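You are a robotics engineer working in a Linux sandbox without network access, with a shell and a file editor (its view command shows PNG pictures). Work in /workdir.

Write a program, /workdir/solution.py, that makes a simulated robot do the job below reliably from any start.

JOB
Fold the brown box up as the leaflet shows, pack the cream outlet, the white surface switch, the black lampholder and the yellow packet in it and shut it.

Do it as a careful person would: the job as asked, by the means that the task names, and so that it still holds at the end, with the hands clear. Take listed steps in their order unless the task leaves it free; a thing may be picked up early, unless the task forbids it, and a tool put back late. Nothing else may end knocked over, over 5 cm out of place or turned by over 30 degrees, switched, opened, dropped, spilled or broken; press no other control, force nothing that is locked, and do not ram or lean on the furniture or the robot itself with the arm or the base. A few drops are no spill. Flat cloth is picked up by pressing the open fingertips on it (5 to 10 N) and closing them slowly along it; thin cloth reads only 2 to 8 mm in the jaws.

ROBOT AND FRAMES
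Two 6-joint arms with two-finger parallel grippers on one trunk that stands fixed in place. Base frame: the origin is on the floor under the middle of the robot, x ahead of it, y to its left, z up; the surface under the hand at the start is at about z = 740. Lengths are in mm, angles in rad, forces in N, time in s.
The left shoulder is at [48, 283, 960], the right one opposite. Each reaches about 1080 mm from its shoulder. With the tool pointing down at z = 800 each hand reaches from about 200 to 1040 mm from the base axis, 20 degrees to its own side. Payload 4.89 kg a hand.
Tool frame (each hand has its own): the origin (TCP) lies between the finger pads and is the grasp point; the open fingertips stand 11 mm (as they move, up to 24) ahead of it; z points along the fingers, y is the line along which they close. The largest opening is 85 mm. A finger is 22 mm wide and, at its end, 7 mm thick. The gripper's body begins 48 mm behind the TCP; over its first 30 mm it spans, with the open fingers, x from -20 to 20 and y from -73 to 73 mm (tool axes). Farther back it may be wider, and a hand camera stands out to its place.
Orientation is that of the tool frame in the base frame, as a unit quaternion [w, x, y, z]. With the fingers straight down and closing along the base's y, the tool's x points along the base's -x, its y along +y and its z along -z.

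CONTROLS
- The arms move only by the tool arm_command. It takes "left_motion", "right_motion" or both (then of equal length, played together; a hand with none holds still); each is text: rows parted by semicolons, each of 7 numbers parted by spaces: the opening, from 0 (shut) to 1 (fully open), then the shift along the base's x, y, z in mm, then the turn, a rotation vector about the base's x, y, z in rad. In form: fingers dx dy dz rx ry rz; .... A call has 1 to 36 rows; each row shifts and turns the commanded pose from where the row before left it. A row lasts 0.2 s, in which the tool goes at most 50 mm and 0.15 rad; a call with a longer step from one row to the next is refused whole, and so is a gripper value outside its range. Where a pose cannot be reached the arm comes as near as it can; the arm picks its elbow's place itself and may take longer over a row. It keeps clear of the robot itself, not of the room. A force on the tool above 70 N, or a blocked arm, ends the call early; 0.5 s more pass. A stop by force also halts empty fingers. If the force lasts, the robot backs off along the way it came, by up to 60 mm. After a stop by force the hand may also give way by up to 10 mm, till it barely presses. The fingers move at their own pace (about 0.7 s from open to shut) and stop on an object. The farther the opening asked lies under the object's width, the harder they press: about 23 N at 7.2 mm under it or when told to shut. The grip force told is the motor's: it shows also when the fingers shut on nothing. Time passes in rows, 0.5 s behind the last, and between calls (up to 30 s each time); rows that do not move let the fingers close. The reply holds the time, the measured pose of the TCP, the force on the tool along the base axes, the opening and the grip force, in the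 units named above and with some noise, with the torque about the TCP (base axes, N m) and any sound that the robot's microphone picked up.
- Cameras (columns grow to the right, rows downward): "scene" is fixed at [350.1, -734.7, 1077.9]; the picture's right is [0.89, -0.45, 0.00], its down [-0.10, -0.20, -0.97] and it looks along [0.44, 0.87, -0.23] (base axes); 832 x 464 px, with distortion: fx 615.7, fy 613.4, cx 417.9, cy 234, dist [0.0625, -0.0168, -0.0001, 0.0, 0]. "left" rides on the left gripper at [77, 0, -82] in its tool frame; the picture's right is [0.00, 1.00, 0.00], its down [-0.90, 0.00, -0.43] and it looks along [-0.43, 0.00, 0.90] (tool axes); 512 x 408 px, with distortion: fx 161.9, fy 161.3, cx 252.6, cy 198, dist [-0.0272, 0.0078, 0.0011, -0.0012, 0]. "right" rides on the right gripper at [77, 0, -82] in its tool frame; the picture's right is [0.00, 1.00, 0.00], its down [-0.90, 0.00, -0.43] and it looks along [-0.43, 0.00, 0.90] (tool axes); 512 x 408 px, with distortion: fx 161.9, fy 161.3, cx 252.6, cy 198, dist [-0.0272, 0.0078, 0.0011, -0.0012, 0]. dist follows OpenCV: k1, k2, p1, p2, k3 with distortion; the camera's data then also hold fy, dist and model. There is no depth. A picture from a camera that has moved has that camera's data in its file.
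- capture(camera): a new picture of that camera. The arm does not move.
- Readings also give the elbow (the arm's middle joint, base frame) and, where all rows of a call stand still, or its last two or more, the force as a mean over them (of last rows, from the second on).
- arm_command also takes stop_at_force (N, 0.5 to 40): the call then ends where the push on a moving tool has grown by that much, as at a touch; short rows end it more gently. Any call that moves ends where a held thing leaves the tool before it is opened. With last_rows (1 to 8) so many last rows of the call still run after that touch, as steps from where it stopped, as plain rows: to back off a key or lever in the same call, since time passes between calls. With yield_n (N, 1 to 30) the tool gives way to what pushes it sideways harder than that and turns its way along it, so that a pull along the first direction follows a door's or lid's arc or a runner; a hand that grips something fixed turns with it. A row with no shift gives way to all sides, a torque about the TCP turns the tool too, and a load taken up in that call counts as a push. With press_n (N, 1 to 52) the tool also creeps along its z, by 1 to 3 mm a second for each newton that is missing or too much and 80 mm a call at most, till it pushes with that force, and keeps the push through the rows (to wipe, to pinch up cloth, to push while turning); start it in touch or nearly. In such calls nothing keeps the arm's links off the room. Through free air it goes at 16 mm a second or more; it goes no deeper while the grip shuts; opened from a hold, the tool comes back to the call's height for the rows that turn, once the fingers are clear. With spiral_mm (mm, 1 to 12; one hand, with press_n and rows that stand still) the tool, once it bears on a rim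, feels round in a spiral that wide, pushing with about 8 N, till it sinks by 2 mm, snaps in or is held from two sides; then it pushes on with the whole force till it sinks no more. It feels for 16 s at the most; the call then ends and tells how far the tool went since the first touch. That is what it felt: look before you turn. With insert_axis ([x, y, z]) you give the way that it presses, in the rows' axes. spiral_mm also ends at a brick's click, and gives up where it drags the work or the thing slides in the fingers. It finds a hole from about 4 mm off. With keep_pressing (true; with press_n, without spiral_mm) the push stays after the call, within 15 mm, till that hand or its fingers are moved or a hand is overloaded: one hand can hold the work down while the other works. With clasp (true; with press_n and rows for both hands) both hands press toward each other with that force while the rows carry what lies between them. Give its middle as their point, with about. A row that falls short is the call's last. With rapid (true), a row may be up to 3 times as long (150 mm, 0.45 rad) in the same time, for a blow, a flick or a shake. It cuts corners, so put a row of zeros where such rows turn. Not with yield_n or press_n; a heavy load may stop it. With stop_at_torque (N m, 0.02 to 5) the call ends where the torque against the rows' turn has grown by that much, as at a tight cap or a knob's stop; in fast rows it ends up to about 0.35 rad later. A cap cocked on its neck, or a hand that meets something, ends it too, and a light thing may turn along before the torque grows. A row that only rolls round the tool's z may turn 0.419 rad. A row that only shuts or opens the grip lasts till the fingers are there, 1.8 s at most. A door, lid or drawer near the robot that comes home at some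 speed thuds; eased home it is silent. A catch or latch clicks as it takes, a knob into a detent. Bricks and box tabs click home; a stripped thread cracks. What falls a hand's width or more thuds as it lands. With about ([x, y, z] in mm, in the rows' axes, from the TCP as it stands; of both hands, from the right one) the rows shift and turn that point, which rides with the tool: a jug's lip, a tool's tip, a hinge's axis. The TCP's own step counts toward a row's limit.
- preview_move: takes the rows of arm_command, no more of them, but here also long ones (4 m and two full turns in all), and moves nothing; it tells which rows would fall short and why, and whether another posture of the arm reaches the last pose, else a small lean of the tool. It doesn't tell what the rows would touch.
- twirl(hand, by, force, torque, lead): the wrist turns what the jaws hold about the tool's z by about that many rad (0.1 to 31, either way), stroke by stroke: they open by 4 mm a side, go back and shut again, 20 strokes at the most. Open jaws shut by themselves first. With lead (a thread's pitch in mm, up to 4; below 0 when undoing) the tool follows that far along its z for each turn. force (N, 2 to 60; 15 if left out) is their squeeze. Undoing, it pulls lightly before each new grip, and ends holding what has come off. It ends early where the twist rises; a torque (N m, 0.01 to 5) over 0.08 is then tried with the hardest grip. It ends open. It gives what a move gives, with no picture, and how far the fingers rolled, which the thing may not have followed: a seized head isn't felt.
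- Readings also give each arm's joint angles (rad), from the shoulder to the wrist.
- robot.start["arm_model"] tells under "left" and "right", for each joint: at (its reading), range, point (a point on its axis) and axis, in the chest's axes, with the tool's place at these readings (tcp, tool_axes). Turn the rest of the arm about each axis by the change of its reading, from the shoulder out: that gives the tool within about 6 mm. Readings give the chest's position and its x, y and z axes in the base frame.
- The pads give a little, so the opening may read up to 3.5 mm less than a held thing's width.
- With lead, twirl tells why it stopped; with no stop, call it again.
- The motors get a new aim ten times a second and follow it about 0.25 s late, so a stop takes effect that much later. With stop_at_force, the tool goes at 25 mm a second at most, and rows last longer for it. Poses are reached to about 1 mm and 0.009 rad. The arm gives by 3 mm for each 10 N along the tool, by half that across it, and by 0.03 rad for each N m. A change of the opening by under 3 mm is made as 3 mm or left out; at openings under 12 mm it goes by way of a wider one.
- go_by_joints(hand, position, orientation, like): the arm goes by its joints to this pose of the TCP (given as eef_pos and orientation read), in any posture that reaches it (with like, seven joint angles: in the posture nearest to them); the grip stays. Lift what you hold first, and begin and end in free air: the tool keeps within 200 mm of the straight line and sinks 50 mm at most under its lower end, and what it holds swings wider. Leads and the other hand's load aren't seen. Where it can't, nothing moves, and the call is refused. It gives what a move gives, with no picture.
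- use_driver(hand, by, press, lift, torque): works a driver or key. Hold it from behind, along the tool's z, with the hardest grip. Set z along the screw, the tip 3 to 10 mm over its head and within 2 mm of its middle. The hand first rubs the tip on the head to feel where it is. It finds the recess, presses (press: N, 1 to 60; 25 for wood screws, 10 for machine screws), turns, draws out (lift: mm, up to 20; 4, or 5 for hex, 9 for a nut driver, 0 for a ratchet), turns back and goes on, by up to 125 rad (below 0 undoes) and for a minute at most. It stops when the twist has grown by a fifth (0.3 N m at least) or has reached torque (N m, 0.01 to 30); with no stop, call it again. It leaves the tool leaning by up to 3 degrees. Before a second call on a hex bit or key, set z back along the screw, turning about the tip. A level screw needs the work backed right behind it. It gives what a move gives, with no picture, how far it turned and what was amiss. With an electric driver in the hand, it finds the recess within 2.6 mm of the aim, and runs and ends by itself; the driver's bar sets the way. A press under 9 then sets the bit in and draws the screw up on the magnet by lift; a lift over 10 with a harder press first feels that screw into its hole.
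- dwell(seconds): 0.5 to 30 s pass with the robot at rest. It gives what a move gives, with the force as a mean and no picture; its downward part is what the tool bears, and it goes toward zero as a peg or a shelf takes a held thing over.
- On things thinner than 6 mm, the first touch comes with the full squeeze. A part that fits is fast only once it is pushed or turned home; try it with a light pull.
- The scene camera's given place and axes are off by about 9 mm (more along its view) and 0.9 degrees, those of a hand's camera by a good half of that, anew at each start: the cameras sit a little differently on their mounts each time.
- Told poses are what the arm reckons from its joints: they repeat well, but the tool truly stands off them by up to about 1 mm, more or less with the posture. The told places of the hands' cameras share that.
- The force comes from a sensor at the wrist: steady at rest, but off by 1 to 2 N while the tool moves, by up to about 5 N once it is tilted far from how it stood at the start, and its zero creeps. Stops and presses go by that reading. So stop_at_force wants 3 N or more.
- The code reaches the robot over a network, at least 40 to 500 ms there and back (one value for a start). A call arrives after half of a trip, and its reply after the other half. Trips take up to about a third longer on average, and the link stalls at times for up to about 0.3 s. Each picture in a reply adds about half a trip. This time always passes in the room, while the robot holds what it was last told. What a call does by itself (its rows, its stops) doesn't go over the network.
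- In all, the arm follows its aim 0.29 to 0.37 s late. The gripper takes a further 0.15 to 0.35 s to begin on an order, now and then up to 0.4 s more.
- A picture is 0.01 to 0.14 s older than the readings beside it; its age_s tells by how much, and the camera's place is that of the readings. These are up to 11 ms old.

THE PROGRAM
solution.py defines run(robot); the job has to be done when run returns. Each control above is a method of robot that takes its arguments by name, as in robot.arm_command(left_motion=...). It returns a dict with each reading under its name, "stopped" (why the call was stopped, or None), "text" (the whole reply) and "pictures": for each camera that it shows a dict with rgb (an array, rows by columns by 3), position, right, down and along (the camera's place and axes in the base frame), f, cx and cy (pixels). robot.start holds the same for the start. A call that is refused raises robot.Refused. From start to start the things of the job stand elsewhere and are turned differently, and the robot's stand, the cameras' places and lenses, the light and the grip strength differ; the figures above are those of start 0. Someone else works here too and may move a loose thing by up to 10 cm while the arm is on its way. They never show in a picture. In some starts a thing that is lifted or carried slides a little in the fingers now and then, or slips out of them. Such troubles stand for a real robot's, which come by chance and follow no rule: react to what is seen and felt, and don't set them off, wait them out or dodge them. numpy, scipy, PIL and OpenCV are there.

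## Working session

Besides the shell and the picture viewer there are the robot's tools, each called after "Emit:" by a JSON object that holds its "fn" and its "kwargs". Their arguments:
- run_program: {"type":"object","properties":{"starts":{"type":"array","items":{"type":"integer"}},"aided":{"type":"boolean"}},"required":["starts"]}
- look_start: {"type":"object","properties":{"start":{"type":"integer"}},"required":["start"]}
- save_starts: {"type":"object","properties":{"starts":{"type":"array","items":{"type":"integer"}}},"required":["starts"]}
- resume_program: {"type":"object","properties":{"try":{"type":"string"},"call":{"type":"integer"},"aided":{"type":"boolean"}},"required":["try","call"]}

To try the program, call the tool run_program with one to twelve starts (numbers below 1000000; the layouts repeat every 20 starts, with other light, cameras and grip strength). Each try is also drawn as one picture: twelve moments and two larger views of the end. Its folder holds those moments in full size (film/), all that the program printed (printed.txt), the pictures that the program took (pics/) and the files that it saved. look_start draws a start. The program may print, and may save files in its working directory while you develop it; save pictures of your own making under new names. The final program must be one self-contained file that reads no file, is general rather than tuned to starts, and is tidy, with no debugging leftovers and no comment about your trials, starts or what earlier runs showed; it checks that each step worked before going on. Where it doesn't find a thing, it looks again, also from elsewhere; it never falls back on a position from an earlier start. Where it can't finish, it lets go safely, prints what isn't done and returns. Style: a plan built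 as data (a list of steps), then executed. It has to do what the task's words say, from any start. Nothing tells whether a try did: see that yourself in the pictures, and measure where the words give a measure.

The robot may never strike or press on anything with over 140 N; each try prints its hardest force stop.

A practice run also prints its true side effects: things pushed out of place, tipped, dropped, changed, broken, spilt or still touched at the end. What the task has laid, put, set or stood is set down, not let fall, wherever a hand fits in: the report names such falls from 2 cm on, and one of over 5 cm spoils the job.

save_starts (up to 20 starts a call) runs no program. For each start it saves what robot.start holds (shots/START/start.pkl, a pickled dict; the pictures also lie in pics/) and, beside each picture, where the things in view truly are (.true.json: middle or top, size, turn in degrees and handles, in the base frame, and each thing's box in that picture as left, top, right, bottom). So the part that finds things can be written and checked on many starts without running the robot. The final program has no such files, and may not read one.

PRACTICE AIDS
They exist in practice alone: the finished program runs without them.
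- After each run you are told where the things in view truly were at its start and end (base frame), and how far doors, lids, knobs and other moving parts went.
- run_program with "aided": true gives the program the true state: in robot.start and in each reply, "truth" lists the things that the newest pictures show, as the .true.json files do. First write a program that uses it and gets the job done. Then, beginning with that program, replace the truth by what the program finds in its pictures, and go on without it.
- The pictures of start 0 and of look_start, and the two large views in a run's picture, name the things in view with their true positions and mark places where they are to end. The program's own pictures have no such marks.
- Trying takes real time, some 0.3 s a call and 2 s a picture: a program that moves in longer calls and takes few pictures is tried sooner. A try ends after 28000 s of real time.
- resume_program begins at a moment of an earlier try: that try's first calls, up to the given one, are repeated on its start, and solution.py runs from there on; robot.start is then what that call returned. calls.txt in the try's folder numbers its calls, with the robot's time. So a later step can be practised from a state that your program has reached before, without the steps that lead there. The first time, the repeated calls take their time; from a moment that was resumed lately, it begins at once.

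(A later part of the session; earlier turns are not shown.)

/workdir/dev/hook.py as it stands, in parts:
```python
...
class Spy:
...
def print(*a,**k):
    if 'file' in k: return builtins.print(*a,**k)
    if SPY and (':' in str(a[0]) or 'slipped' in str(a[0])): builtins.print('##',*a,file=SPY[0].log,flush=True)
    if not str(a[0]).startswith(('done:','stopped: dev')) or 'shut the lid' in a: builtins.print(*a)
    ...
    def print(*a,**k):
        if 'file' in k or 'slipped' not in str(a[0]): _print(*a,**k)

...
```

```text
done: turn in the left ears
done: turn in the right ears
done: raise the front wall
done: roll in the inner wall
done: raise the back wall
done: lay the lid down
done: fold the flap
done: fold the left wing
done: fold the right wing
done: stand the lid up
done: pack the cream outlet
done: pack the white surface switch
done: pack the black lampholder
done: pack the yellow packet
done: shut the lid

start 624: the program ran to its end; ended at 1493 s after 639 calls; force stops 0; side effects: none; picture: runs/095_start624/film.png
truly, at the start (base frame, mm): brown box middle [496.0, 105.0, 741.0], turned -93.0 degrees; cream outlet middle [559.0, -236.0, 765.0], turned -136.0 degrees; brown box inside top [497.0, 105.0, 743.0], turned -93.0 degrees; white surface switch middle [493.0, -299.0, 763.0], turned -136.0 degrees; black lampholder middle [486.0, -160.0, 766.0], turned -136.0 degrees; yellow packet middle [420.0, -224.0, 761.0], turned -136.0 degrees; white face plate middle [590.0, -595.0, 757.0], turned -90.0 degrees; small black board middle [492.0, -231.0, 745.0], turned -136.0 degrees; brown box back wall middle [602.0, 99.0, 741.0], turned to -0.0 degrees (shut 90.0, open 0.0); black module frame middle [710.0, -595.0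, 761.0], turned -90.0 degrees; brown box left back ear middle [608.0, 215.0, 741.0], turned to 0.0 degrees (shut 90.0, open 0.0); brown box left side middle [503.0, 221.0, 741.0], turned to 0.0 degrees (shut 90.0, open 0.0); brown box right back ear middle [594.0, -17.0, 741.0], turned to 0.0 degrees (shut 90.0, open 0.0); brown box right side middle [488.0, -11.0, 741.0], turned to 0.0 degrees (shut 90.0, open 0.0); brown box lid middle [702.0, 93.0, 741.0], turned to -0.0 degrees (shut 90.0, open 0.0); brown box front wall middle [389.0, 112.0, 741.0], turned to -0.0 degrees (shut 90.0, open 0.0)
truly, at the end (base frame, mm): brown box left lid wing middle [428.0, 169.0, 771.0], turned to 90.2 degrees (shut 90.0, open 0.0); brown box right lid wing middle [457.0, -2.0, 771.0], turned to 91.8 degrees (shut 90.0, open 0.0); brown box left side middle [425.0, 173.0, 766.0], turned to 89.2 degrees (shut 90.0, open 0.0); brown box right side middle [455.0, -8.0, 766.0], turned to 89.2 degrees (shut 90.0, open 0.0); brown box wall top middle [363.0, 70.0, 791.0], turned to 89.1 degrees (shut 90.0, open 0.0); brown box lid middle [446.0, 83.0, 790.0], turned to 90.7 degrees (shut 90.0, open 0.0); brown box lid flap middle [370.0, 71.0, 770.0], turned to 89.4 degrees (shut 90.0, open 0.0); brown box front wall middle [360.0, 69.0, 766.0], turned to 89.4 degrees (shut 90.0, open 0.0); small black board middle [492.0, -231.0, 745.0], turned -136.0 degrees; brown box back wall middle [521.0, 96.0, 766.0], turned to 89.5 degrees (shut 90.0, open 0.0)
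truly, parts that move: brown box back wall turns from 90 (shut) to 0 (open) degrees: -0 at the start, -0 to 90.5 on the way, 89.5 at the end; brown box left back ear turns from 90 (shut) to 0 (open) degrees: 0 at the start, -0.6 to 155.2 on the way, 89.6 at the end; brown box left side turns from 90 (shut) to 0 (open) degrees: 0 at the start, 0 to 134.5 on the way, 89.2 at the end; brown box right back ear turns from 90 (shut) to 0 (open) degrees: 0 at the start, 0 to 156.8 on the way, 89.6 at the end; brown box right side turns from 90 (shut) to 0 (open) degrees: 0 at the start, 0 to 133.7 on the way, 89.2 at the end; brown box lid turns from 90 (shut) to 0 (open) degrees: -0 at the start, -0 to 90.7 on the way, 90.7 at the end; brown box front wall turns from 90 (shut) to 0 (open) degrees: -0 at the start, -0 to 92 on the way, 89.4 at the end; brown box left lid wing turns from 90 (shut) to 0 (open) degrees: 0 at the start, 0 to 156.4 on the way, 90.2 at the end
done: raise the right side
done: raise the left side
done: turn in the left ears
done: turn in the right ears
done: raise the front wall
done: roll in the inner wall
done: raise the back wall
done: lay the lid down
done: fold the flap
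done: fold the left wing
done: fold the right wing
done: stand the lid up
done: pack the cream outlet
done: pack the white surface switch
done: pack the black lampholder
done: pack the yellow packet
done: shut the lid

start 636: the program ran to its end; ended at 1756 s after 722 calls; force stops 0; side effects: none; picture: runs/095_start636/film.png
truly, at the start (base frame, mm): brown box middle [526.0, 266.0, 741.0], turned -98.0 degrees; cream outlet middle [453.0, -52.0, 765.0], turned 86.0 degrees; brown box inside top [528.0, 266.0, 743.0], turned -98.0 degrees; white surface switch middle [459.0, 39.0, 763.0], turned 86.0 degrees; black lampholder middle [557.0, -60.0, 766.0], turned 86.0 degrees; yellow packet middle [564.0, 32.0, 761.0], turned 86.0 degrees; card box leaflet middle [753.0, -126.0, 873.0], turned -96.0 degrees; brown box left side middle [543.0, 381.0, 741.0], turned to 0.0 degrees (shut 90.0, open 0.0); brown box left back ear middle [647.0, 365.0, 741.0], turned to 0.0 degrees (shut 90.0, open 0.0); small black board middle [506.0, -11.0, 745.0], turned 86.0 degrees; brown box back wall middle [631.0, 251.0, 741.0], turned to -0.0 degrees (shut 90.0, open 0.0); brown box left front ear middle [436.0, 396.0, 741.0], turned to -0.0 degrees (shut 90.0, open 0.0); brown box front wall middle [421.0, 281.0, 741.0], turned to -0.0 degrees (shut 90.0, open 0.0); brown box left lid wing middle [749.0, 340.0, 741.0], turned to 0.0 degrees (shut 90.0, open 0.0); brown box wall top middle [393.0, 285.0, 741.0], turned to -0.0 degrees (shut 90.0, open 0.0); brown box lid middle [731.0, 236.0, 741.0], turned to -0.0 degrees (shut 90.0, open 0.0)
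truly, at the end (base frame, mm): brown box middle [494.0, 247.0, 741.0], turned -91.0 degrees; brown box right lid wing middle [496.0, 161.0, 771.0], turned to 93.1 degrees (shut 90.0, open 0.0); brown box left lid wing middle [498.0, 333.0, 771.0], turned to 90.0 degrees (shut 90.0, open 0.0); brown box right side middle [493.0, 155.0, 766.0], turned to 89.2 degrees (shut 90.0, open 0.0); brown box left side middle [495.0, 338.0, 766.0], turned to 89.2 degrees (shut 90.0, open 0.0); brown box right front ear middle [415.0, 185.0, 766.0], turned to 89.6 degrees (shut 90.0, open 0.0); brown box wall top middle [415.0, 247.0, 791.0], turned to 87.8 degrees (shut 90.0, open 0.0); brown box lid middle [500.0, 246.0, 790.0], turned to 91.4 degrees (shut 90.0, open 0.0); small black board middle [506.0, -11.0, 745.0], turned 86.0 degrees; brown box lid flap middle [423.0, 247.0, 770.0], turned to 88.5 degrees (shut 90.0, open 0.0); brown box inner wall middle [419.0, 247.0, 767.0], turned to 91.4 degrees (shut 90.0, open 0.0); brown box front wall middle [412.0, 247.0, 766.0], turned to 89.4 degrees (shut 90.0, open 0.0); brown box back wall middle [576.0, 246.0, 766.0], turned to 88.7 degrees (shut 90.0, open 0.0); card box leaflet middle [753.0, -126.0, 873.0], turned -96.0 degrees
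truly, parts that move: brown box left side turns from 90 (shut) to 0 (open) degrees: 0 at the start, 0 to 134.1 on the way, 89.2 at the end; brown box left back ear turns from 90 (shut) to 0 (open) degrees: 0 at the start, 0 to 157.1 on the way, 89.5 at the end; brown box back wall turns from 90 (shut) to 0 (open) degrees: -0 at the start, -0 to 90.5 on the way, 88.7 at the end; brown box left front ear turns from 90 (shut) to 0 (open) degrees: -0 at the start, -0 to 155.8 on the way, 89.6 at the end; brown box front wall turns from 90 (shut) to 0 (open) degrees: -0 at the start, -0 to 92.3 on the way, 89.4 at the end; brown box left lid wing turns from 90 (shut) to 0 (open) degrees: 0 at the start, 0 to 157.3 on the way, 90 at the end; brown box wall top turns from 90 (shut) to 0 (open) degrees: -0 at the start, -0 to 91.5 on the way, 87.8 at the end; brown box lid turns from 90 (shut) to 0 (open) degrees: -0 at the start, -0 to 91.4 on the way, 91.4 at the end
done: raise the right side
done: raise the left side
done: turn in the left ears
done: turn in the right ears
done: raise the front wall
done: roll in the inner wall
done: raise the back wall
done: lay the lid down
done: fold the flap
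done: fold the left wing
done: fold the right wing
done: stand the lid up
done: pack the cream outlet
done: pack the white surface switch
done: pack the black lampholder
done: pack the yellow packet
done: shut the lid

start 644: the program ran to its end; ended at 1374 s after 638 calls; force stops 0; side effects: none; picture: runs/095_start644/film.png
truly, at the start (base frame, mm): brown box middle [496.0, 105.0, 741.0], turned -93.0 degrees; cream outlet middle [559.0, -236.0, 765.0], turned -136.0 degrees; brown box inside top [497.0, 105.0, 743.0], turned -93.0 degrees; white surface switch middle [493.0, -299.0, 763.0], turned -136.0 degrees; black lampholder middle [486.0, -160.0, 766.0], turned -136.0 degrees; yellow packet middle [420.0, -224.0, 761.0], turned -136.0 degrees; brown box back wall middle [602.0, 99.0, 741.0], turned to -0.0 degrees (shut 90.0, open 0.0); brown box right back ear middle [594.0, -17.0, 741.0], turned to 0.0 degrees (shut 90.0, open 0.0); brown box right side middle [488.0, -11.0, 741.0], turned to 0.0 degrees (shut 90.0, open 0.0); brown box right lid wing middle [699.0, -13.0, 741.0], turned to 0.0 degrees (shut 90.0, open 0.0); brown box lid middle [702.0, 93.0, 741.0], turned to -0.0 degrees (shut 90.0, open 0.0); white face plate middle [590.0, -595.0, 757.0], turned -90.0 degrees; brown box left back ear middle [608.0, 215.0, 741.0], turned to 0.0 degrees (shut 90.0, open 0.0); brown box front wall middle [389.0, 112.0, 741.0], turned to -0.0 degrees (shut 90.0, open 0.0); brown box right front ear middle [381.0, -4.0, 741.0], turned to -0.0 degrees (shut 90.0, open 0.0); brown box left side middle [503.0, 221.0, 741.0], turned to 0.0 degrees (shut 90.0, open 0.0)
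truly, at the end (base frame, mm): brown box middle [441.0, 39.0, 741.0], turned -74.0 degrees; brown box left lid wing middle [418.0, 123.0, 772.0], turned to 89.7 degrees (shut 90.0, open 0.0); brown box right lid wing middle [467.0, -43.0, 772.0], turned to 92.9 degrees (shut 90.0, open 0.0); brown box right side middle [467.0, -49.0, 766.0], turned to 89.2 degrees (shut 90.0, open 0.0); brown box left side middle [415.0, 127.0, 766.0], turned to 89.2 degrees (shut 90.0, open 0.0); brown box wall top middle [365.0, 17.0, 791.0], turned to 88.8 degrees (shut 90.0, open 0.0); brown box lid middle [446.0, 41.0, 790.0], turned to 90.5 degrees (shut 90.0, open 0.0); brown box lid flap middle [372.0, 19.0, 770.0], turned to 89.6 degrees (shut 90.0, open 0.0); small black board middle [492.0, -231.0, 745.0], turned -136.0 degrees; brown box front wall middle [362.0, 16.0, 766.0], turned to 89.4 degrees (shut 90.0, open 0.0); brown box back wall middle [519.0, 62.0, 766.0], turned to 89.6 degrees (shut 90.0, open 0.0); card box leaflet middle [819.0, -262.0, 873.0], turned -85.0 degrees
truly, parts that move: brown box back wall turns from 90 (shut) to 0 (open) degrees: -0 at the start, -0 to 90.5 on the way, 89.6 at the end; brown box right back ear turns from 90 (shut) to 0 (open) degrees: 0 at the start, 0 to 159.5 on the way, 89.6 at the end; brown box right side turns from 90 (shut) to 0 (open) degrees: 0 at the start, 0 to 133.5 on the way, 89.2 at the end; brown box right lid wing turns from 90 (shut) to 0 (open) degrees: 0 at the start, 0 to 155.6 on the way, 92.9 at the end; brown box lid turns from 90 (shut) to 0 (open) degrees: -0 at the start, -0 to 90.5 on the way, 90.5 at the end; brown box left back ear turns from 90 (shut) to 0 (open) degrees: 0 at the start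, 0 to 158.3 on the way, 89.6 at the end; brown box front wall turns from 90 (shut) to 0 (open) degrees: -0 at the start, -0 to 92.2 on the way, 89.4 at the end; brown box right front ear turns from 90 (shut) to 0 (open) degrees: -0 at the start, -0 to 155.9 on the way, 89.6 at the end
done: raise the right side
done: raise the left side
done: turn in the left ears
done: turn in the right ears
done: raise the front wall
done: roll in the inner wall
done: raise the back wall
done: lay the lid down
done: fold the flap
done: fold the left wing
done: fold the right wing
done: stand the lid up
done: pack the cream outlet
done: pack the white surface switch
done: pack the black lampholder
done: pack the yellow packet
done: shut the lid
```

```bash
cd /workdir; cp -r src my/src_v095; cp solution.py my/solution_v095.py; cmp solution.py runs/095_start644/solution.py && echo same; cat dev/endview.py; python dev/endview.py runs/095_start*; python -c "
import cv2; print(cv2.imread('my/end.png').shape)"
```

```text
same
import sys,glob,os,json,cv2,numpy as np
# per try: the last right-hand picture with most yellow+open box before the shut step, and the last scene frame
tiles=[]
for d in sys.argv[1:]:
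    ps=sorted(glob.glob(d+'/pics/*_right.png'),key=lambda p:int(os.path.basename(p).split('_')[0]))
    n=[int(os.path.basename(p).split('_')[0]) for p in ps]
    gaps=[(n[i+1]-n[i],i) for i in range(max(0,len(n)-5),len(n)-1)]
    i=max(gaps)[1]
    a=cv2.imread(ps[i-2])[0:300,106:406]
    f=sorted(glob.glob(d+'/film/*.png'))[-1]
    b=cv2.imread(f); h,w=b.shape[:2]
    b=cv2.resize(b[int(h*.35):,int(w*.05):int(w*.85)],(300,138))
    t=np.vstack([a,b]); cv2.putText(t,d.split('start')[-1],(4,18),0,.6,(0,0,255),2); tiles.append(t)
while len(tiles)%4: tiles.append(np.zeros_like(tiles[0]))
cv2.imwrite('my/end.png',np.vstack([np.hstack(tiles[i:i+4]) for i in range(0,len(tiles),4)]))
(1314, 1200, 3)
```

View /workdir/my/end.png

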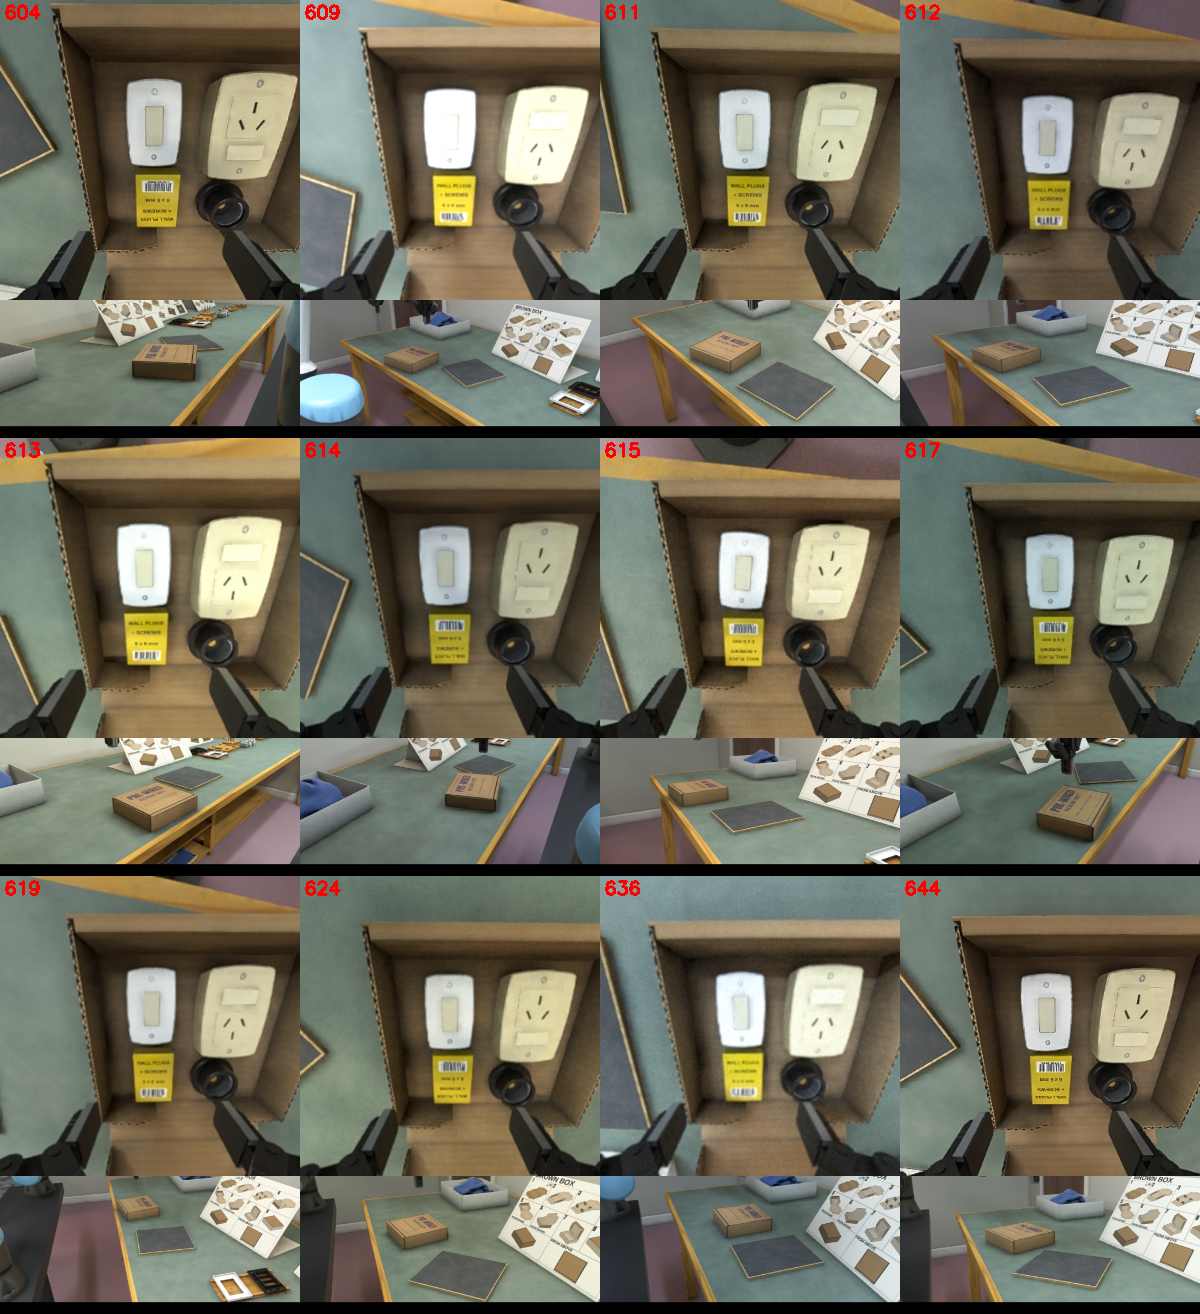

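Emit:
{"fn": "run_program", "kwargs": {"starts": [7300,41821,90562,123403,250005,333326,404047,515148,678910,777778,850011,999989]}}

```text
start 7300: the program ran to its end; ended at 1528 s after 686 calls; force stops 0; side effects: none; picture: runs/096_start7300/film.png
truly, at the start (base frame, mm): brown box middle [719.0, 238.0, 741.0], turned -98.0 degrees; cream outlet middle [730.0, -35.0, 765.0], turned -90.0 degrees; brown box inside top [721.0, 238.0, 743.0], turned -98.0 degrees; white surface switch middle [730.0, -127.0, 763.0], turned -90.0 degrees; black lampholder middle [625.0, -35.0, 766.0], turned -90.0 degrees; yellow packet middle [625.0, -127.0, 761.0], turned -90.0 degrees; brown box left front ear middle [630.0, 368.0, 741.0], turned to -0.0 degrees (shut 90.0, open 0.0); brown box inner wall middle [559.0, 262.0, 741.0], turned to -0.0 degrees (shut 90.0, open 0.0); brown box wall top middle [586.0, 258.0, 741.0], turned to -0.0 degrees (shut 90.0, open 0.0); brown box front wall middle [614.0, 254.0, 741.0], turned to -0.0 degrees (shut 90.0, open 0.0); brown box left side middle [736.0, 353.0, 741.0], turned to 0.0 degrees (shut 90.0, open 0.0); small black board middle [680.0, -80.0, 745.0], turned -90.0 degrees; brown box right front ear middle [596.0, 139.0, 741.0], turned to -0.0 degrees (shut 90.0, open 0.0); card box leaflet middle [946.0, -180.0, 873.0], turned -88.0 degrees; brown box right side middle [702.0, 123.0, 741.0], turned to 0.0 degrees (shut 90.0, open 0.0); brown box left back ear middle [841.0, 337.0, 741.0], turned to 0.0 degrees (shut 90.0, open 0.0)
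truly, at the end (base frame, mm): brown box middle [592.0, 240.0, 741.0], turned -100.0 degrees; brown box left lid wing middle [609.0, 325.0, 771.0], turned to 90.1 degrees (shut 90.0, open 0.0); brown box right lid wing middle [579.0, 154.0, 771.0], turned to 91.3 degrees (shut 90.0, open 0.0); brown box left side middle [608.0, 330.0, 766.0], turned to 89.2 degrees (shut 90.0, open 0.0); brown box right side middle [575.0, 149.0, 766.0], turned to 89.2 degrees (shut 90.0, open 0.0); brown box right front ear middle [503.0, 192.0, 766.0], turned to 89.6 degrees (shut 90.0, open 0.0); brown box wall top middle [514.0, 253.0, 791.0], turned to 89.1 degrees (shut 90.0, open 0.0); brown box lid middle [597.0, 239.0, 790.0], turned to 90.7 degrees (shut 90.0, open 0.0); brown box lid flap middle [521.0, 252.0, 770.0], turned to 89.3 degrees (shut 90.0, open 0.0); brown box front wall middle [511.0, 254.0, 766.0], turned to 89.4 degrees (shut 90.0, open 0.0); brown box back wall middle [672.0, 225.0, 766.0], turned to 89.5 degrees (shut 90.0, open 0.0); small black board middle [680.0, -80.0, 745.0], turned -90.0 degrees
truly, parts that move: brown box left front ear turns from 90 (shut) to 0 (open) degrees: -0 at the start, -0 to 156.5 on the way, 89.6 at the end; brown box inner wall turns from 90 (shut) to 0 (open) degrees: -0 at the start, -0.1 to 107.9 on the way, 90 at the end; brown box wall top turns from 90 (shut) to 0 (open) degrees: -0 at the start, -0 to 97.1 on the way, 89.1 at the end; brown box front wall turns from 90 (shut) to 0 (open) degrees: -0 at the start, -0 to 92.1 on the way, 89.4 at the end; brown box left side turns from 90 (shut) to 0 (open) degrees: 0 at the start, 0 to 134.1 on the way, 89.2 at the end; brown box right front ear turns from 90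 (shut) to 0 (open) degrees: -0 at the start, -0 to 154.9 on the way, 89.6 at the end; brown box right side turns from 90 (shut) to 0 (open) degrees: 0 at the start, 0 to 131.5 on the way, 89.2 at the end; brown box left back ear turns from 90 (shut) to 0 (open) degrees: 0 at the start, 0 to 155.2 on the way, 89.6 at the end
done: raise the right side
done: raise the left side
done: turn in the left ears
done: turn in the right ears
done: raise the front wall
done: roll in the inner wall
done: raise the back wall
done: lay the lid down
done: fold the flap
done: fold the left wing
done: fold the right wing
done: stand the lid up
done: pack the cream outlet
done: pack the white surface switch
done: pack the black lampholder
done: pack the yellow packet
done: shut the lid

start 41821: the program ran to its end; ended at 1415 s after 649 calls; force stops 0; side effects: none; picture: runs/096_start41821/film.png
truly, at the start (base frame, mm): brown box middle [487.0, 47.0, 741.0], turned -92.0 degrees; cream outlet middle [578.0, -187.0, 765.0], turned -99.0 degrees; brown box inside top [488.0, 47.0, 743.0], turned -92.0 degrees; white surface switch middle [563.0, -277.0, 763.0], turned -99.0 degrees; black lampholder middle [474.0, -169.0, 766.0], turned -99.0 degrees; yellow packet middle [459.0, -260.0, 761.0], turned -99.0 degrees; small black board middle [521.0, -223.0, 745.0], turned -99.0 degrees; brown box back wall middle [593.0, 44.0, 741.0], turned to -0.0 degrees (shut 90.0, open 0.0); brown box right back ear middle [589.0, -72.0, 741.0], turned to 0.0 degrees (shut 90.0, open 0.0); brown box right side middle [483.0, -69.0, 741.0], turned to 0.0 degrees (shut 90.0, open 0.0); brown box lid middle [694.0, 41.0, 741.0], turned to -0.0 degrees (shut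 90.0, open 0.0); brown box left back ear middle [596.0, 160.0, 741.0], turned to 0.0 degrees (shut 90.0, open 0.0); brown box left side middle [490.0, 163.0, 741.0], turned to 0.0 degrees (shut 90.0, open 0.0); brown box right lid wing middle [694.0, -65.0, 741.0], turned to 0.0 degrees (shut 90.0, open 0.0); brown box front wall middle [380.0, 50.0, 741.0], turned to -0.0 degrees (shut 90.0, open 0.0); brown box left lid wing middle [700.0, 146.0, 741.0], turned to 0.0 degrees (shut 90.0, open 0.0)
truly, at the end (base frame, mm): brown box middle [414.0, 3.0, 741.0], turned -76.0 degrees; cream outlet middle [380.0, 28.0, 758.0], turned -76.0 degrees; brown box inside top [415.0, 3.0, 743.0], turned -76.0 degrees; white surface switch middle [395.0, -44.0, 756.0], turned -77.0 degrees; black lampholder middle [451.0, 42.0, 759.0], turned -86.0 degrees; yellow packet middle [460.0, -27.0, 754.0], turned -76.0 degrees; brown box left lid wing middle [531.0, 122.0, 852.0], turned to 89.8 degrees (shut 90.0, open 0.0); brown box left side middle [391.0, 92.0, 766.0], turned to 89.2 degrees (shut 90.0, open 0.0); brown box lid flap middle [595.0, 49.0, 921.0], turned to 64.4 degrees (shut 90.0, open 0.0); brown box right side middle [436.0, -86.0, 766.0], turned to 89.2 degrees (shut 90.0, open 0.0); brown box left back ear middle [474.0, 84.0, 766.0], turned to 88.0 degrees (shut 90.0, open 0.0); brown box wall top middle [338.0, -17.0, 791.0], turned to 89.1 degrees (shut 90.0, open 0.0); brown box lid middle [567.0, 42.0, 839.0], turned to 17.5 degrees (shut 90.0, open 0.0); brown box front wall middle [334.0, -18.0, 766.0], turned to 89.4 degrees (shut 90.0, open 0.0); brown box inner wall middle [341.0, -16.0, 766.0], turned to 90.0 degrees (shut 90.0, open 0.0); small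 black board middle [521.0, -223.0, 745.0], turned -99.0 degrees
truly, parts that move: brown box back wall turns from 90 (shut) to 0 (open) degrees: -0 at the start, -0 to 85.6 on the way, 40 at the end; brown box right back ear turns from 90 (shut) to 0 (open) degrees: 0 at the start, 0 to 158 on the way, 89.4 at the end; brown box right side turns from 90 (shut) to 0 (open) degrees: 0 at the start, 0 to 132.9 on the way, 89.2 at the end; brown box lid turns from 90 (shut) to 0 (open) degrees: -0 at the start, -0 to 46.4 on the way, 17.5 at the end; brown box left back ear turns from 90 (shut) to 0 (open) degrees: 0 at the start, -0.2 to 155.5 on the way, 88 at the end; brown box left side turns from 90 (shut) to 0 (open) degrees: 0 at the start, 0 to 134.2 on the way, 89.2 at the end; brown box right lid wing turns from 90 (shut) to 0 (open) degrees: 0 at the start, 0 to 155.8 on the way, 93.2 at the end; brown box front wall turns from 90 (shut) to 0 (open) degrees: -0 at the start, -0 to 92 on the way, 89.4 at the end
done: raise the right side
done: raise the left side
done: turn in the left ears
done: turn in the right ears
done: raise the front wall
done: roll in the inner wall
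done: raise the back wall
done: lay the lid down
done: fold the flap
done: fold the left wing
done: fold the right wing
done: stand the lid up
done: pack the cream outlet
done: pack the white surface switch
done: pack the black lampholder
done: pack the yellow packet
shut the lid: an arm would meet the robot
stopped: an arm would meet the robot
not done: shut the lid

start 90562: the program ran to its end; ended at 1593 s after 664 calls; force stops 0; side effects: set holder was dropped, not set down; black lampholder was let fall 5 cm into its place; picture: runs/096_start90562/film.png
truly, at the start (base frame, mm): brown box middle [623.0, 174.0, 741.0], turned -86.0 degrees; cream outlet middle [681.0, -154.0, 765.0], turned -118.0 degrees; brown box inside top [625.0, 175.0, 743.0], turned -86.0 degrees; white surface switch middle [638.0, -236.0, 763.0], turned -118.0 degrees; black lampholder middle [588.0, -106.0, 766.0], turned -118.0 degrees; yellow packet middle [545.0, -187.0, 761.0], turned -118.0 degrees; brown box back wall middle [729.0, 182.0, 741.0], turned to -0.0 degrees (shut 90.0, open 0.0); brown box left side middle [615.0, 290.0, 741.0], turned to 0.0 degrees (shut 90.0, open 0.0); brown box left back ear middle [721.0, 297.0, 741.0], turned to 0.0 degrees (shut 90.0, open 0.0); brown box front wall middle [517.0, 167.0, 741.0], turned to -0.0 degrees (shut 90.0, open 0.0); brown box right side middle [631.0, 58.0, 741.0], turned to 0.0 degrees (shut 90.0, open 0.0); brown box right back ear middle [736.0, 66.0, 741.0], turned to 0.0 degrees (shut 90.0, open 0.0); brown box lid middle [830.0, 188.0, 741.0], turned to -0.0 degrees (shut 90.0, open 0.0); brown box left front ear middle [508.0, 283.0, 741.0], turned to -0.0 degrees (shut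 90.0, open 0.0); brown box wall top middle [489.0, 165.0, 741.0], turned to -0.0 degrees (shut 90.0, open 0.0); brown box left lid wing middle [826.0, 294.0, 741.0], turned to 0.0 degrees (shut 90.0, open 0.0)
truly, at the end (base frame, mm): brown box middle [552.0, 159.0, 741.0], turned -93.0 degrees; cream outlet middle [531.0, 192.0, 758.0], turned -93.0 degrees; brown box inside top [554.0, 159.0, 743.0], turned -93.0 degrees; white surface switch middle [522.0, 119.0, 756.0], turned -92.0 degrees; black lampholder middle [574.0, -74.0, 772.0], turned -175.0 degrees; yellow packet middle [545.0, -187.0, 761.0], turned -118.0 degrees; brown box lid flap middle [766.0, 149.0, 904.0], turned to 66.1 degrees (shut 90.0, open 0.0); brown box left lid wing middle [716.0, 238.0, 844.0], turned to 90.1 degrees (shut 90.0, open 0.0); brown box lid middle [723.0, 151.0, 829.0], turned to 8.3 degrees (shut 90.0, open 0.0); brown box right lid wing middle [707.0, 65.0, 844.0], turned to 92.4 degrees (shut 90.0, open 0.0); brown box left back ear middle [634.0, 219.0, 766.0], turned to 88.6 degrees (shut 90.0, open 0.0); brown box wall top middle [474.0, 163.0, 791.0], turned to 88.9 degrees (shut 90.0, open 0.0); brown box left side middle [557.0, 251.0, 766.0], turned to 89.1 degrees (shut 90.0, open 0.0); brown box back wall middle [653.0, 154.0, 757.0], turned to 39.4 degrees (shut 90.0, open 0.0); brown box right back ear middle [627.0, 91.0, 766.0], turned to 90.2 degrees (shut 90.0, open 0.0); brown box inner wall middle [478.0, 162.0, 767.0], turned to 90.2 degrees (shut 90.0, open 0.0)
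truly, parts that move: brown box back wall turns from 90 (shut) to 0 (open) degrees: -0 at the start, -0 to 84.6 on the way, 39.4 at the end; brown box left side turns from 90 (shut) to 0 (open) degrees: 0 at the start, 0 to 134.1 on the way, 89.1 at the end; brown box left back ear turns from 90 (shut) to 0 (open) degrees: 0 at the start, 0 to 155.9 on the way, 88.6 at the end; brown box front wall turns from 90 (shut) to 0 (open) degrees: -0 at the start, -0 to 92.2 on the way, 89.4 at the end; brown box right side turns from 90 (shut) to 0 (open) degrees: 0 at the start, 0 to 131.8 on the way, 89.1 at the end; brown box right back ear turns from 90 (shut) to 0 (open) degrees: 0 at the start, 0 to 159.3 on the way, 90.2 at the end; brown box lid turns from 90 (shut) to 0 (open) degrees: -0 at the start, -0 to 25.9 on the way, 8.3 at the end; brown box left front ear turns from 90 (shut) to 0 (open) degrees: -0 at the start, -0 to 154.2 on the way, 89.6 at the end
done: raise the right side
done: raise the left side
done: turn in the left ears
done: turn in the right ears
done: raise the front wall
done: roll in the inner wall
done: raise the back wall
done: lay the lid down
done: fold the flap
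done: fold the left wing
done: fold the right wing
done: stand the lid up
done: pack the cream outlet
done: pack the white surface switch
the black lampholder has slipped out of the jaws
pack the black lampholder: the black lampholder is not to be seen
pack the black lampholder: the black lampholder is not to be seen
pack the black lampholder: the black lampholder is not to be seen
pack the black lampholder: the black lampholder is not to be seen
pack the black lampholder: the black lampholder is not to be seen
stopped: 5 attempts to pack the black lampholder have failed
not done: pack the black lampholder, pack the yellow packet, shut the lid

start 123403: the program ran to its end; ended at 1839 s after 758 calls; force stops 1, the hardest at 70 N; side effects: none; picture: runs/096_start123403/film.png
truly, at the start (base frame, mm): brown box middle [683.0, 256.0, 741.0], turned -106.0 degrees; cream outlet middle [698.0, -27.0, 765.0], turned -21.0 degrees; brown box inside top [684.0, 255.0, 743.0], turned -106.0 degrees; white surface switch middle [784.0, -59.0, 763.0], turned -21.0 degrees; black lampholder middle [660.0, -125.0, 766.0], turned -21.0 degrees; yellow packet middle [746.0, -157.0, 761.0], turned -21.0 degrees; brown box right front ear middle [547.0, 174.0, 741.0], turned to -0.0 degrees (shut 90.0, open 0.0); brown box front wall middle [581.0, 285.0, 741.0], turned to -0.0 degrees (shut 90.0, open 0.0); brown box wall top middle [554.0, 293.0, 741.0], turned to -0.0 degrees (shut 90.0, open 0.0); brown box right side middle [650.0, 144.0, 741.0], turned to 0.0 degrees (shut 90.0, open 0.0); brown box inner wall middle [528.0, 301.0, 741.0], turned to -0.0 degrees (shut 90.0, open 0.0); white face plate middle [790.0, -495.0, 757.0],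 turned -90.0 degrees; brown box left front ear middle [612.0, 397.0, 741.0], turned to -0.0 degrees (shut 90.0, open 0.0); brown box right back ear middle [751.0, 114.0, 741.0], turned to 0.0 degrees (shut 90.0, open 0.0); brown box back wall middle [785.0, 226.0, 741.0], turned to -0.0 degrees (shut 90.0, open 0.0); brown box left side middle [715.0, 367.0, 741.0], turned to 0.0 degrees (shut 90.0, open 0.0)
truly, at the end (base frame, mm): brown box middle [583.0, 157.0, 741.0], turned -81.0 degrees; brown box left lid wing middle [573.0, 244.0, 772.0], turned to 90.0 degrees (shut 90.0, open 0.0); brown box right lid wing middle [599.0, 72.0, 772.0], turned to 90.9 degrees (shut 90.0, open 0.0); brown box left side middle [570.0, 248.0, 766.0], turned to 89.2 degrees (shut 90.0, open 0.0); brown box right side middle [597.0, 67.0, 766.0], turned to 89.2 degrees (shut 90.0, open 0.0); brown box right front ear middle [515.0, 84.0, 766.0], turned to 89.6 degrees (shut 90.0, open 0.0); brown box wall top middle [506.0, 146.0, 791.0], turned to 89.1 degrees (shut 90.0, open 0.0); brown box lid middle [589.0, 158.0, 791.0], turned to 91.3 degrees (shut 90.0, open 0.0); brown box lid flap middle [513.0, 147.0, 770.0], turned to 88.6 degrees (shut 90.0, open 0.0); brown box front wall middle [502.0, 145.0, 766.0], turned to 89.4 degrees (shut 90.0, open 0.0); brown box back wall middle [665.0, 170.0, 766.0], turned to 88.7 degrees (shut 90.0, open 0.0); small black board middle [722.0, -89.0, 745.0], turned -21.0 degrees
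truly, parts that move: brown box right front ear turns from 90 (shut) to 0 (open) degrees: -0 at the start, -0 to 156.6 on the way, 89.6 at the end; brown box front wall turns from 90 (shut) to 0 (open) degrees: -0 at the start, -0 to 92.2 on the way, 89.4 at the end; brown box wall top turns from 90 (shut) to 0 (open) degrees: -0 at the start, -0 to 97.2 on the way, 89.1 at the end; brown box right side turns from 90 (shut) to 0 (open) degrees: 0 at the start, 0 to 132 on the way, 89.2 at the end; brown box inner wall turns from 90 (shut) to 0 (open) degrees: -0 at the start, -0.1 to 109 on the way, 90 at the end; brown box left front ear turns from 90 (shut) to 0 (open) degrees: -0 at the start, -0.2 to 155.9 on the way, 89.6 at the end; brown box right back ear turns from 90 (shut) to 0 (open) degrees: 0 at the start, 0 to 169.6 on the way, 98.8 at the end; brown box back wall turns from 90 (shut) to 0 (open) degrees: -0 at the start, -0 to 90.5 on the way, 88.7 at the end
done: raise the right side
done: raise the left side
done: turn in the left ears
turn in the right ears: stopped in row 4 (left hand): the force on the tool passed its limit at 70 N (the readings are from after the stop); the commanded pose is now the measured one
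turn in the right ears: a hand does not get to its place
done: turn in the right ears
done: raise the front wall
done: roll in the inner wall
done: raise the back wall
done: lay the lid down
done: fold the flap
done: fold the left wing
done: fold the right wing
done: stand the lid up
done: pack the cream outlet
done: pack the white surface switch
done: pack the black lampholder
done: pack the yellow packet
done: shut the lid

start 250005: the program ran to its end; ended at 1499 s after 681 calls; force stops 0; side effects: none; picture: runs/096_start250005/film.png
truly, at the start (base frame, mm): brown box middle [547.0, 238.0, 741.0], turned -92.0 degrees; cream outlet middle [583.0, -134.0, 765.0], turned 99.0 degrees; brown box inside top [549.0, 238.0, 743.0], turned -92.0 degrees; white surface switch middle [568.0, -44.0, 763.0], turned 99.0 degrees; black lampholder middle [686.0, -118.0, 766.0], turned 99.0 degrees; yellow packet middle [672.0, -27.0, 761.0], turned 99.0 degrees; brown box left side middle [552.0, 354.0, 741.0], turned to 0.0 degrees (shut 90.0, open 0.0); brown box left front ear middle [444.0, 358.0, 741.0], turned to -0.0 degrees (shut 90.0, open 0.0); brown box left back ear middle [657.0, 350.0, 741.0], turned to 0.0 degrees (shut 90.0, open 0.0); brown box front wall middle [441.0, 242.0, 741.0], turned to -0.0 degrees (shut 90.0, open 0.0); brown box back wall middle [653.0, 234.0, 741.0], turned to -0.0 degrees (shut 90.0, open 0.0); brown box wall top middle [413.0, 244.0, 741.0], turned to -0.0 degrees (shut 90.0, open 0.0); brown box inner wall middle [385.0, 245.0, 741.0], turned to -0.0 degrees (shut 90.0, open 0.0); brown box left lid wing middle [762.0, 335.0, 741.0], turned to 0.0 degrees (shut 90.0, open 0.0); small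 black board middle [625.0, -82.0, 745.0], turned 99.0 degrees; brown box right side middle [542.0, 122.0, 741.0], turned to 0.0 degrees (shut 90.0, open 0.0)
truly, at the end (base frame, mm): brown box middle [507.0, 167.0, 741.0], turned -80.0 degrees; brown box right lid wing middle [525.0, 82.0, 771.0], turned to 92.1 degrees (shut 90.0, open 0.0); brown box left lid wing middle [494.0, 253.0, 771.0], turned to 89.3 degrees (shut 90.0, open 0.0); brown box right side middle [523.0, 76.0, 766.0], turned to 89.2 degrees (shut 90.0, open 0.0); brown box left side middle [490.0, 257.0, 766.0], turned to 89.2 degrees (shut 90.0, open 0.0); brown box wall top middle [429.0, 153.0, 791.0], turned to 86.9 degrees (shut 90.0, open 0.0); brown box lid middle [512.0, 168.0, 790.0], turned to 90.9 degrees (shut 90.0, open 0.0); brown box lid flap middle [437.0, 154.0, 770.0], turned to 89.1 degrees (shut 90.0, open 0.0); brown box inner wall middle [433.0, 153.0, 767.0], turned to 92.3 degrees (shut 90.0, open 0.0); brown box front wall middle [426.0, 152.0, 766.0], turned to 89.4 degrees (shut 90.0, open 0.0); small black board middle [625.0, -82.0, 745.0], turned 99.0 degrees; brown box back wall middle [587.0, 181.0, 766.0], turned to 89.2 degrees (shut 90.0, open 0.0)
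truly, parts that move: brown box left side turns from 90 (shut) to 0 (open) degrees: 0 at the start, 0 to 134.8 on the way, 89.2 at the end; brown box left front ear turns from 90 (shut) to 0 (open) degrees: -0 at the start, -1.1 to 154.1 on the way, 89.6 at the end; brown box left back ear turns from 90 (shut) to 0 (open) degrees: 0 at the start, -1.1 to 155.2 on the way, 89.5 at the end; brown box front wall turns from 90 (shut) to 0 (open) degrees: -0 at the start, -0 to 91.8 on the way, 89.4 at the end; brown box back wall turns from 90 (shut) to 0 (open) degrees: -0 at the start, -0 to 90.5 on the way, 89.2 at the end; brown box wall top turns from 90 (shut) to 0 (open) degrees: -0 at the start, -0 to 93.1 on the way, 86.9 at the end; brown box inner wall turns from 90 (shut) to 0 (open) degrees: -0 at the start, -0.1 to 108.6 on the way, 92.3 at the end; brown box left lid wing turns from 90 (shut) to 0 (open) degrees: 0 at the start, 0 to 157.6 on the way, 89.3 at the end
done: raise the right side
done: raise the left side
done: turn in the left ears
done: turn in the right ears
done: raise the front wall
done: roll in the inner wall
done: raise the back wall
done: lay the lid down
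done: fold the flap
done: fold the left wing
done: fold the right wing
done: stand the lid up
done: pack the cream outlet
done: pack the white surface switch
done: pack the black lampholder
done: pack the yellow packet
done: shut the lid

start 333326: the program ran to its end; ended at 1551 s after 676 calls; force stops 0; side effects: none; picture: runs/096_start333326/film.png
truly, at the start (base frame, mm): brown box middle [572.0, 191.0, 741.0], turned -83.0 degrees; cream outlet middle [442.0, -70.0, 765.0], turned 24.0 degrees; brown box inside top [574.0, 191.0, 743.0], turned -83.0 degrees; white surface switch middle [526.0, -33.0, 763.0], turned 24.0 degrees; black lampholder middle [484.0, -166.0, 766.0], turned 24.0 degrees; yellow packet middle [568.0, -129.0, 761.0], turned 24.0 degrees; card box leaflet middle [789.0, -197.0, 873.0], turned -85.0 degrees; brown box back wall middle [678.0, 203.0, 741.0], turned to -0.0 degrees (shut 90.0, open 0.0); brown box left side middle [559.0, 306.0, 741.0], turned to 0.0 degrees (shut 90.0, open 0.0); small black board middle [503.0, -98.0, 745.0], turned 24.0 degrees; brown box left back ear middle [664.0, 318.0, 741.0], turned to 0.0 degrees (shut 90.0, open 0.0); brown box front wall middle [467.0, 178.0, 741.0], turned to -0.0 degrees (shut 90.0, open 0.0); brown box right side middle [586.0, 75.0, 741.0], turned to 0.0 degrees (shut 90.0, open 0.0); brown box left front ear middle [452.0, 293.0, 741.0], turned to -0.0 degrees (shut 90.0, open 0.0); brown box right back ear middle [691.0, 88.0, 741.0], turned to 0.0 degrees (shut 90.0, open 0.0); brown box wall top middle [439.0, 175.0, 741.0], turned to -0.0 degrees (shut 90.0, open 0.0)
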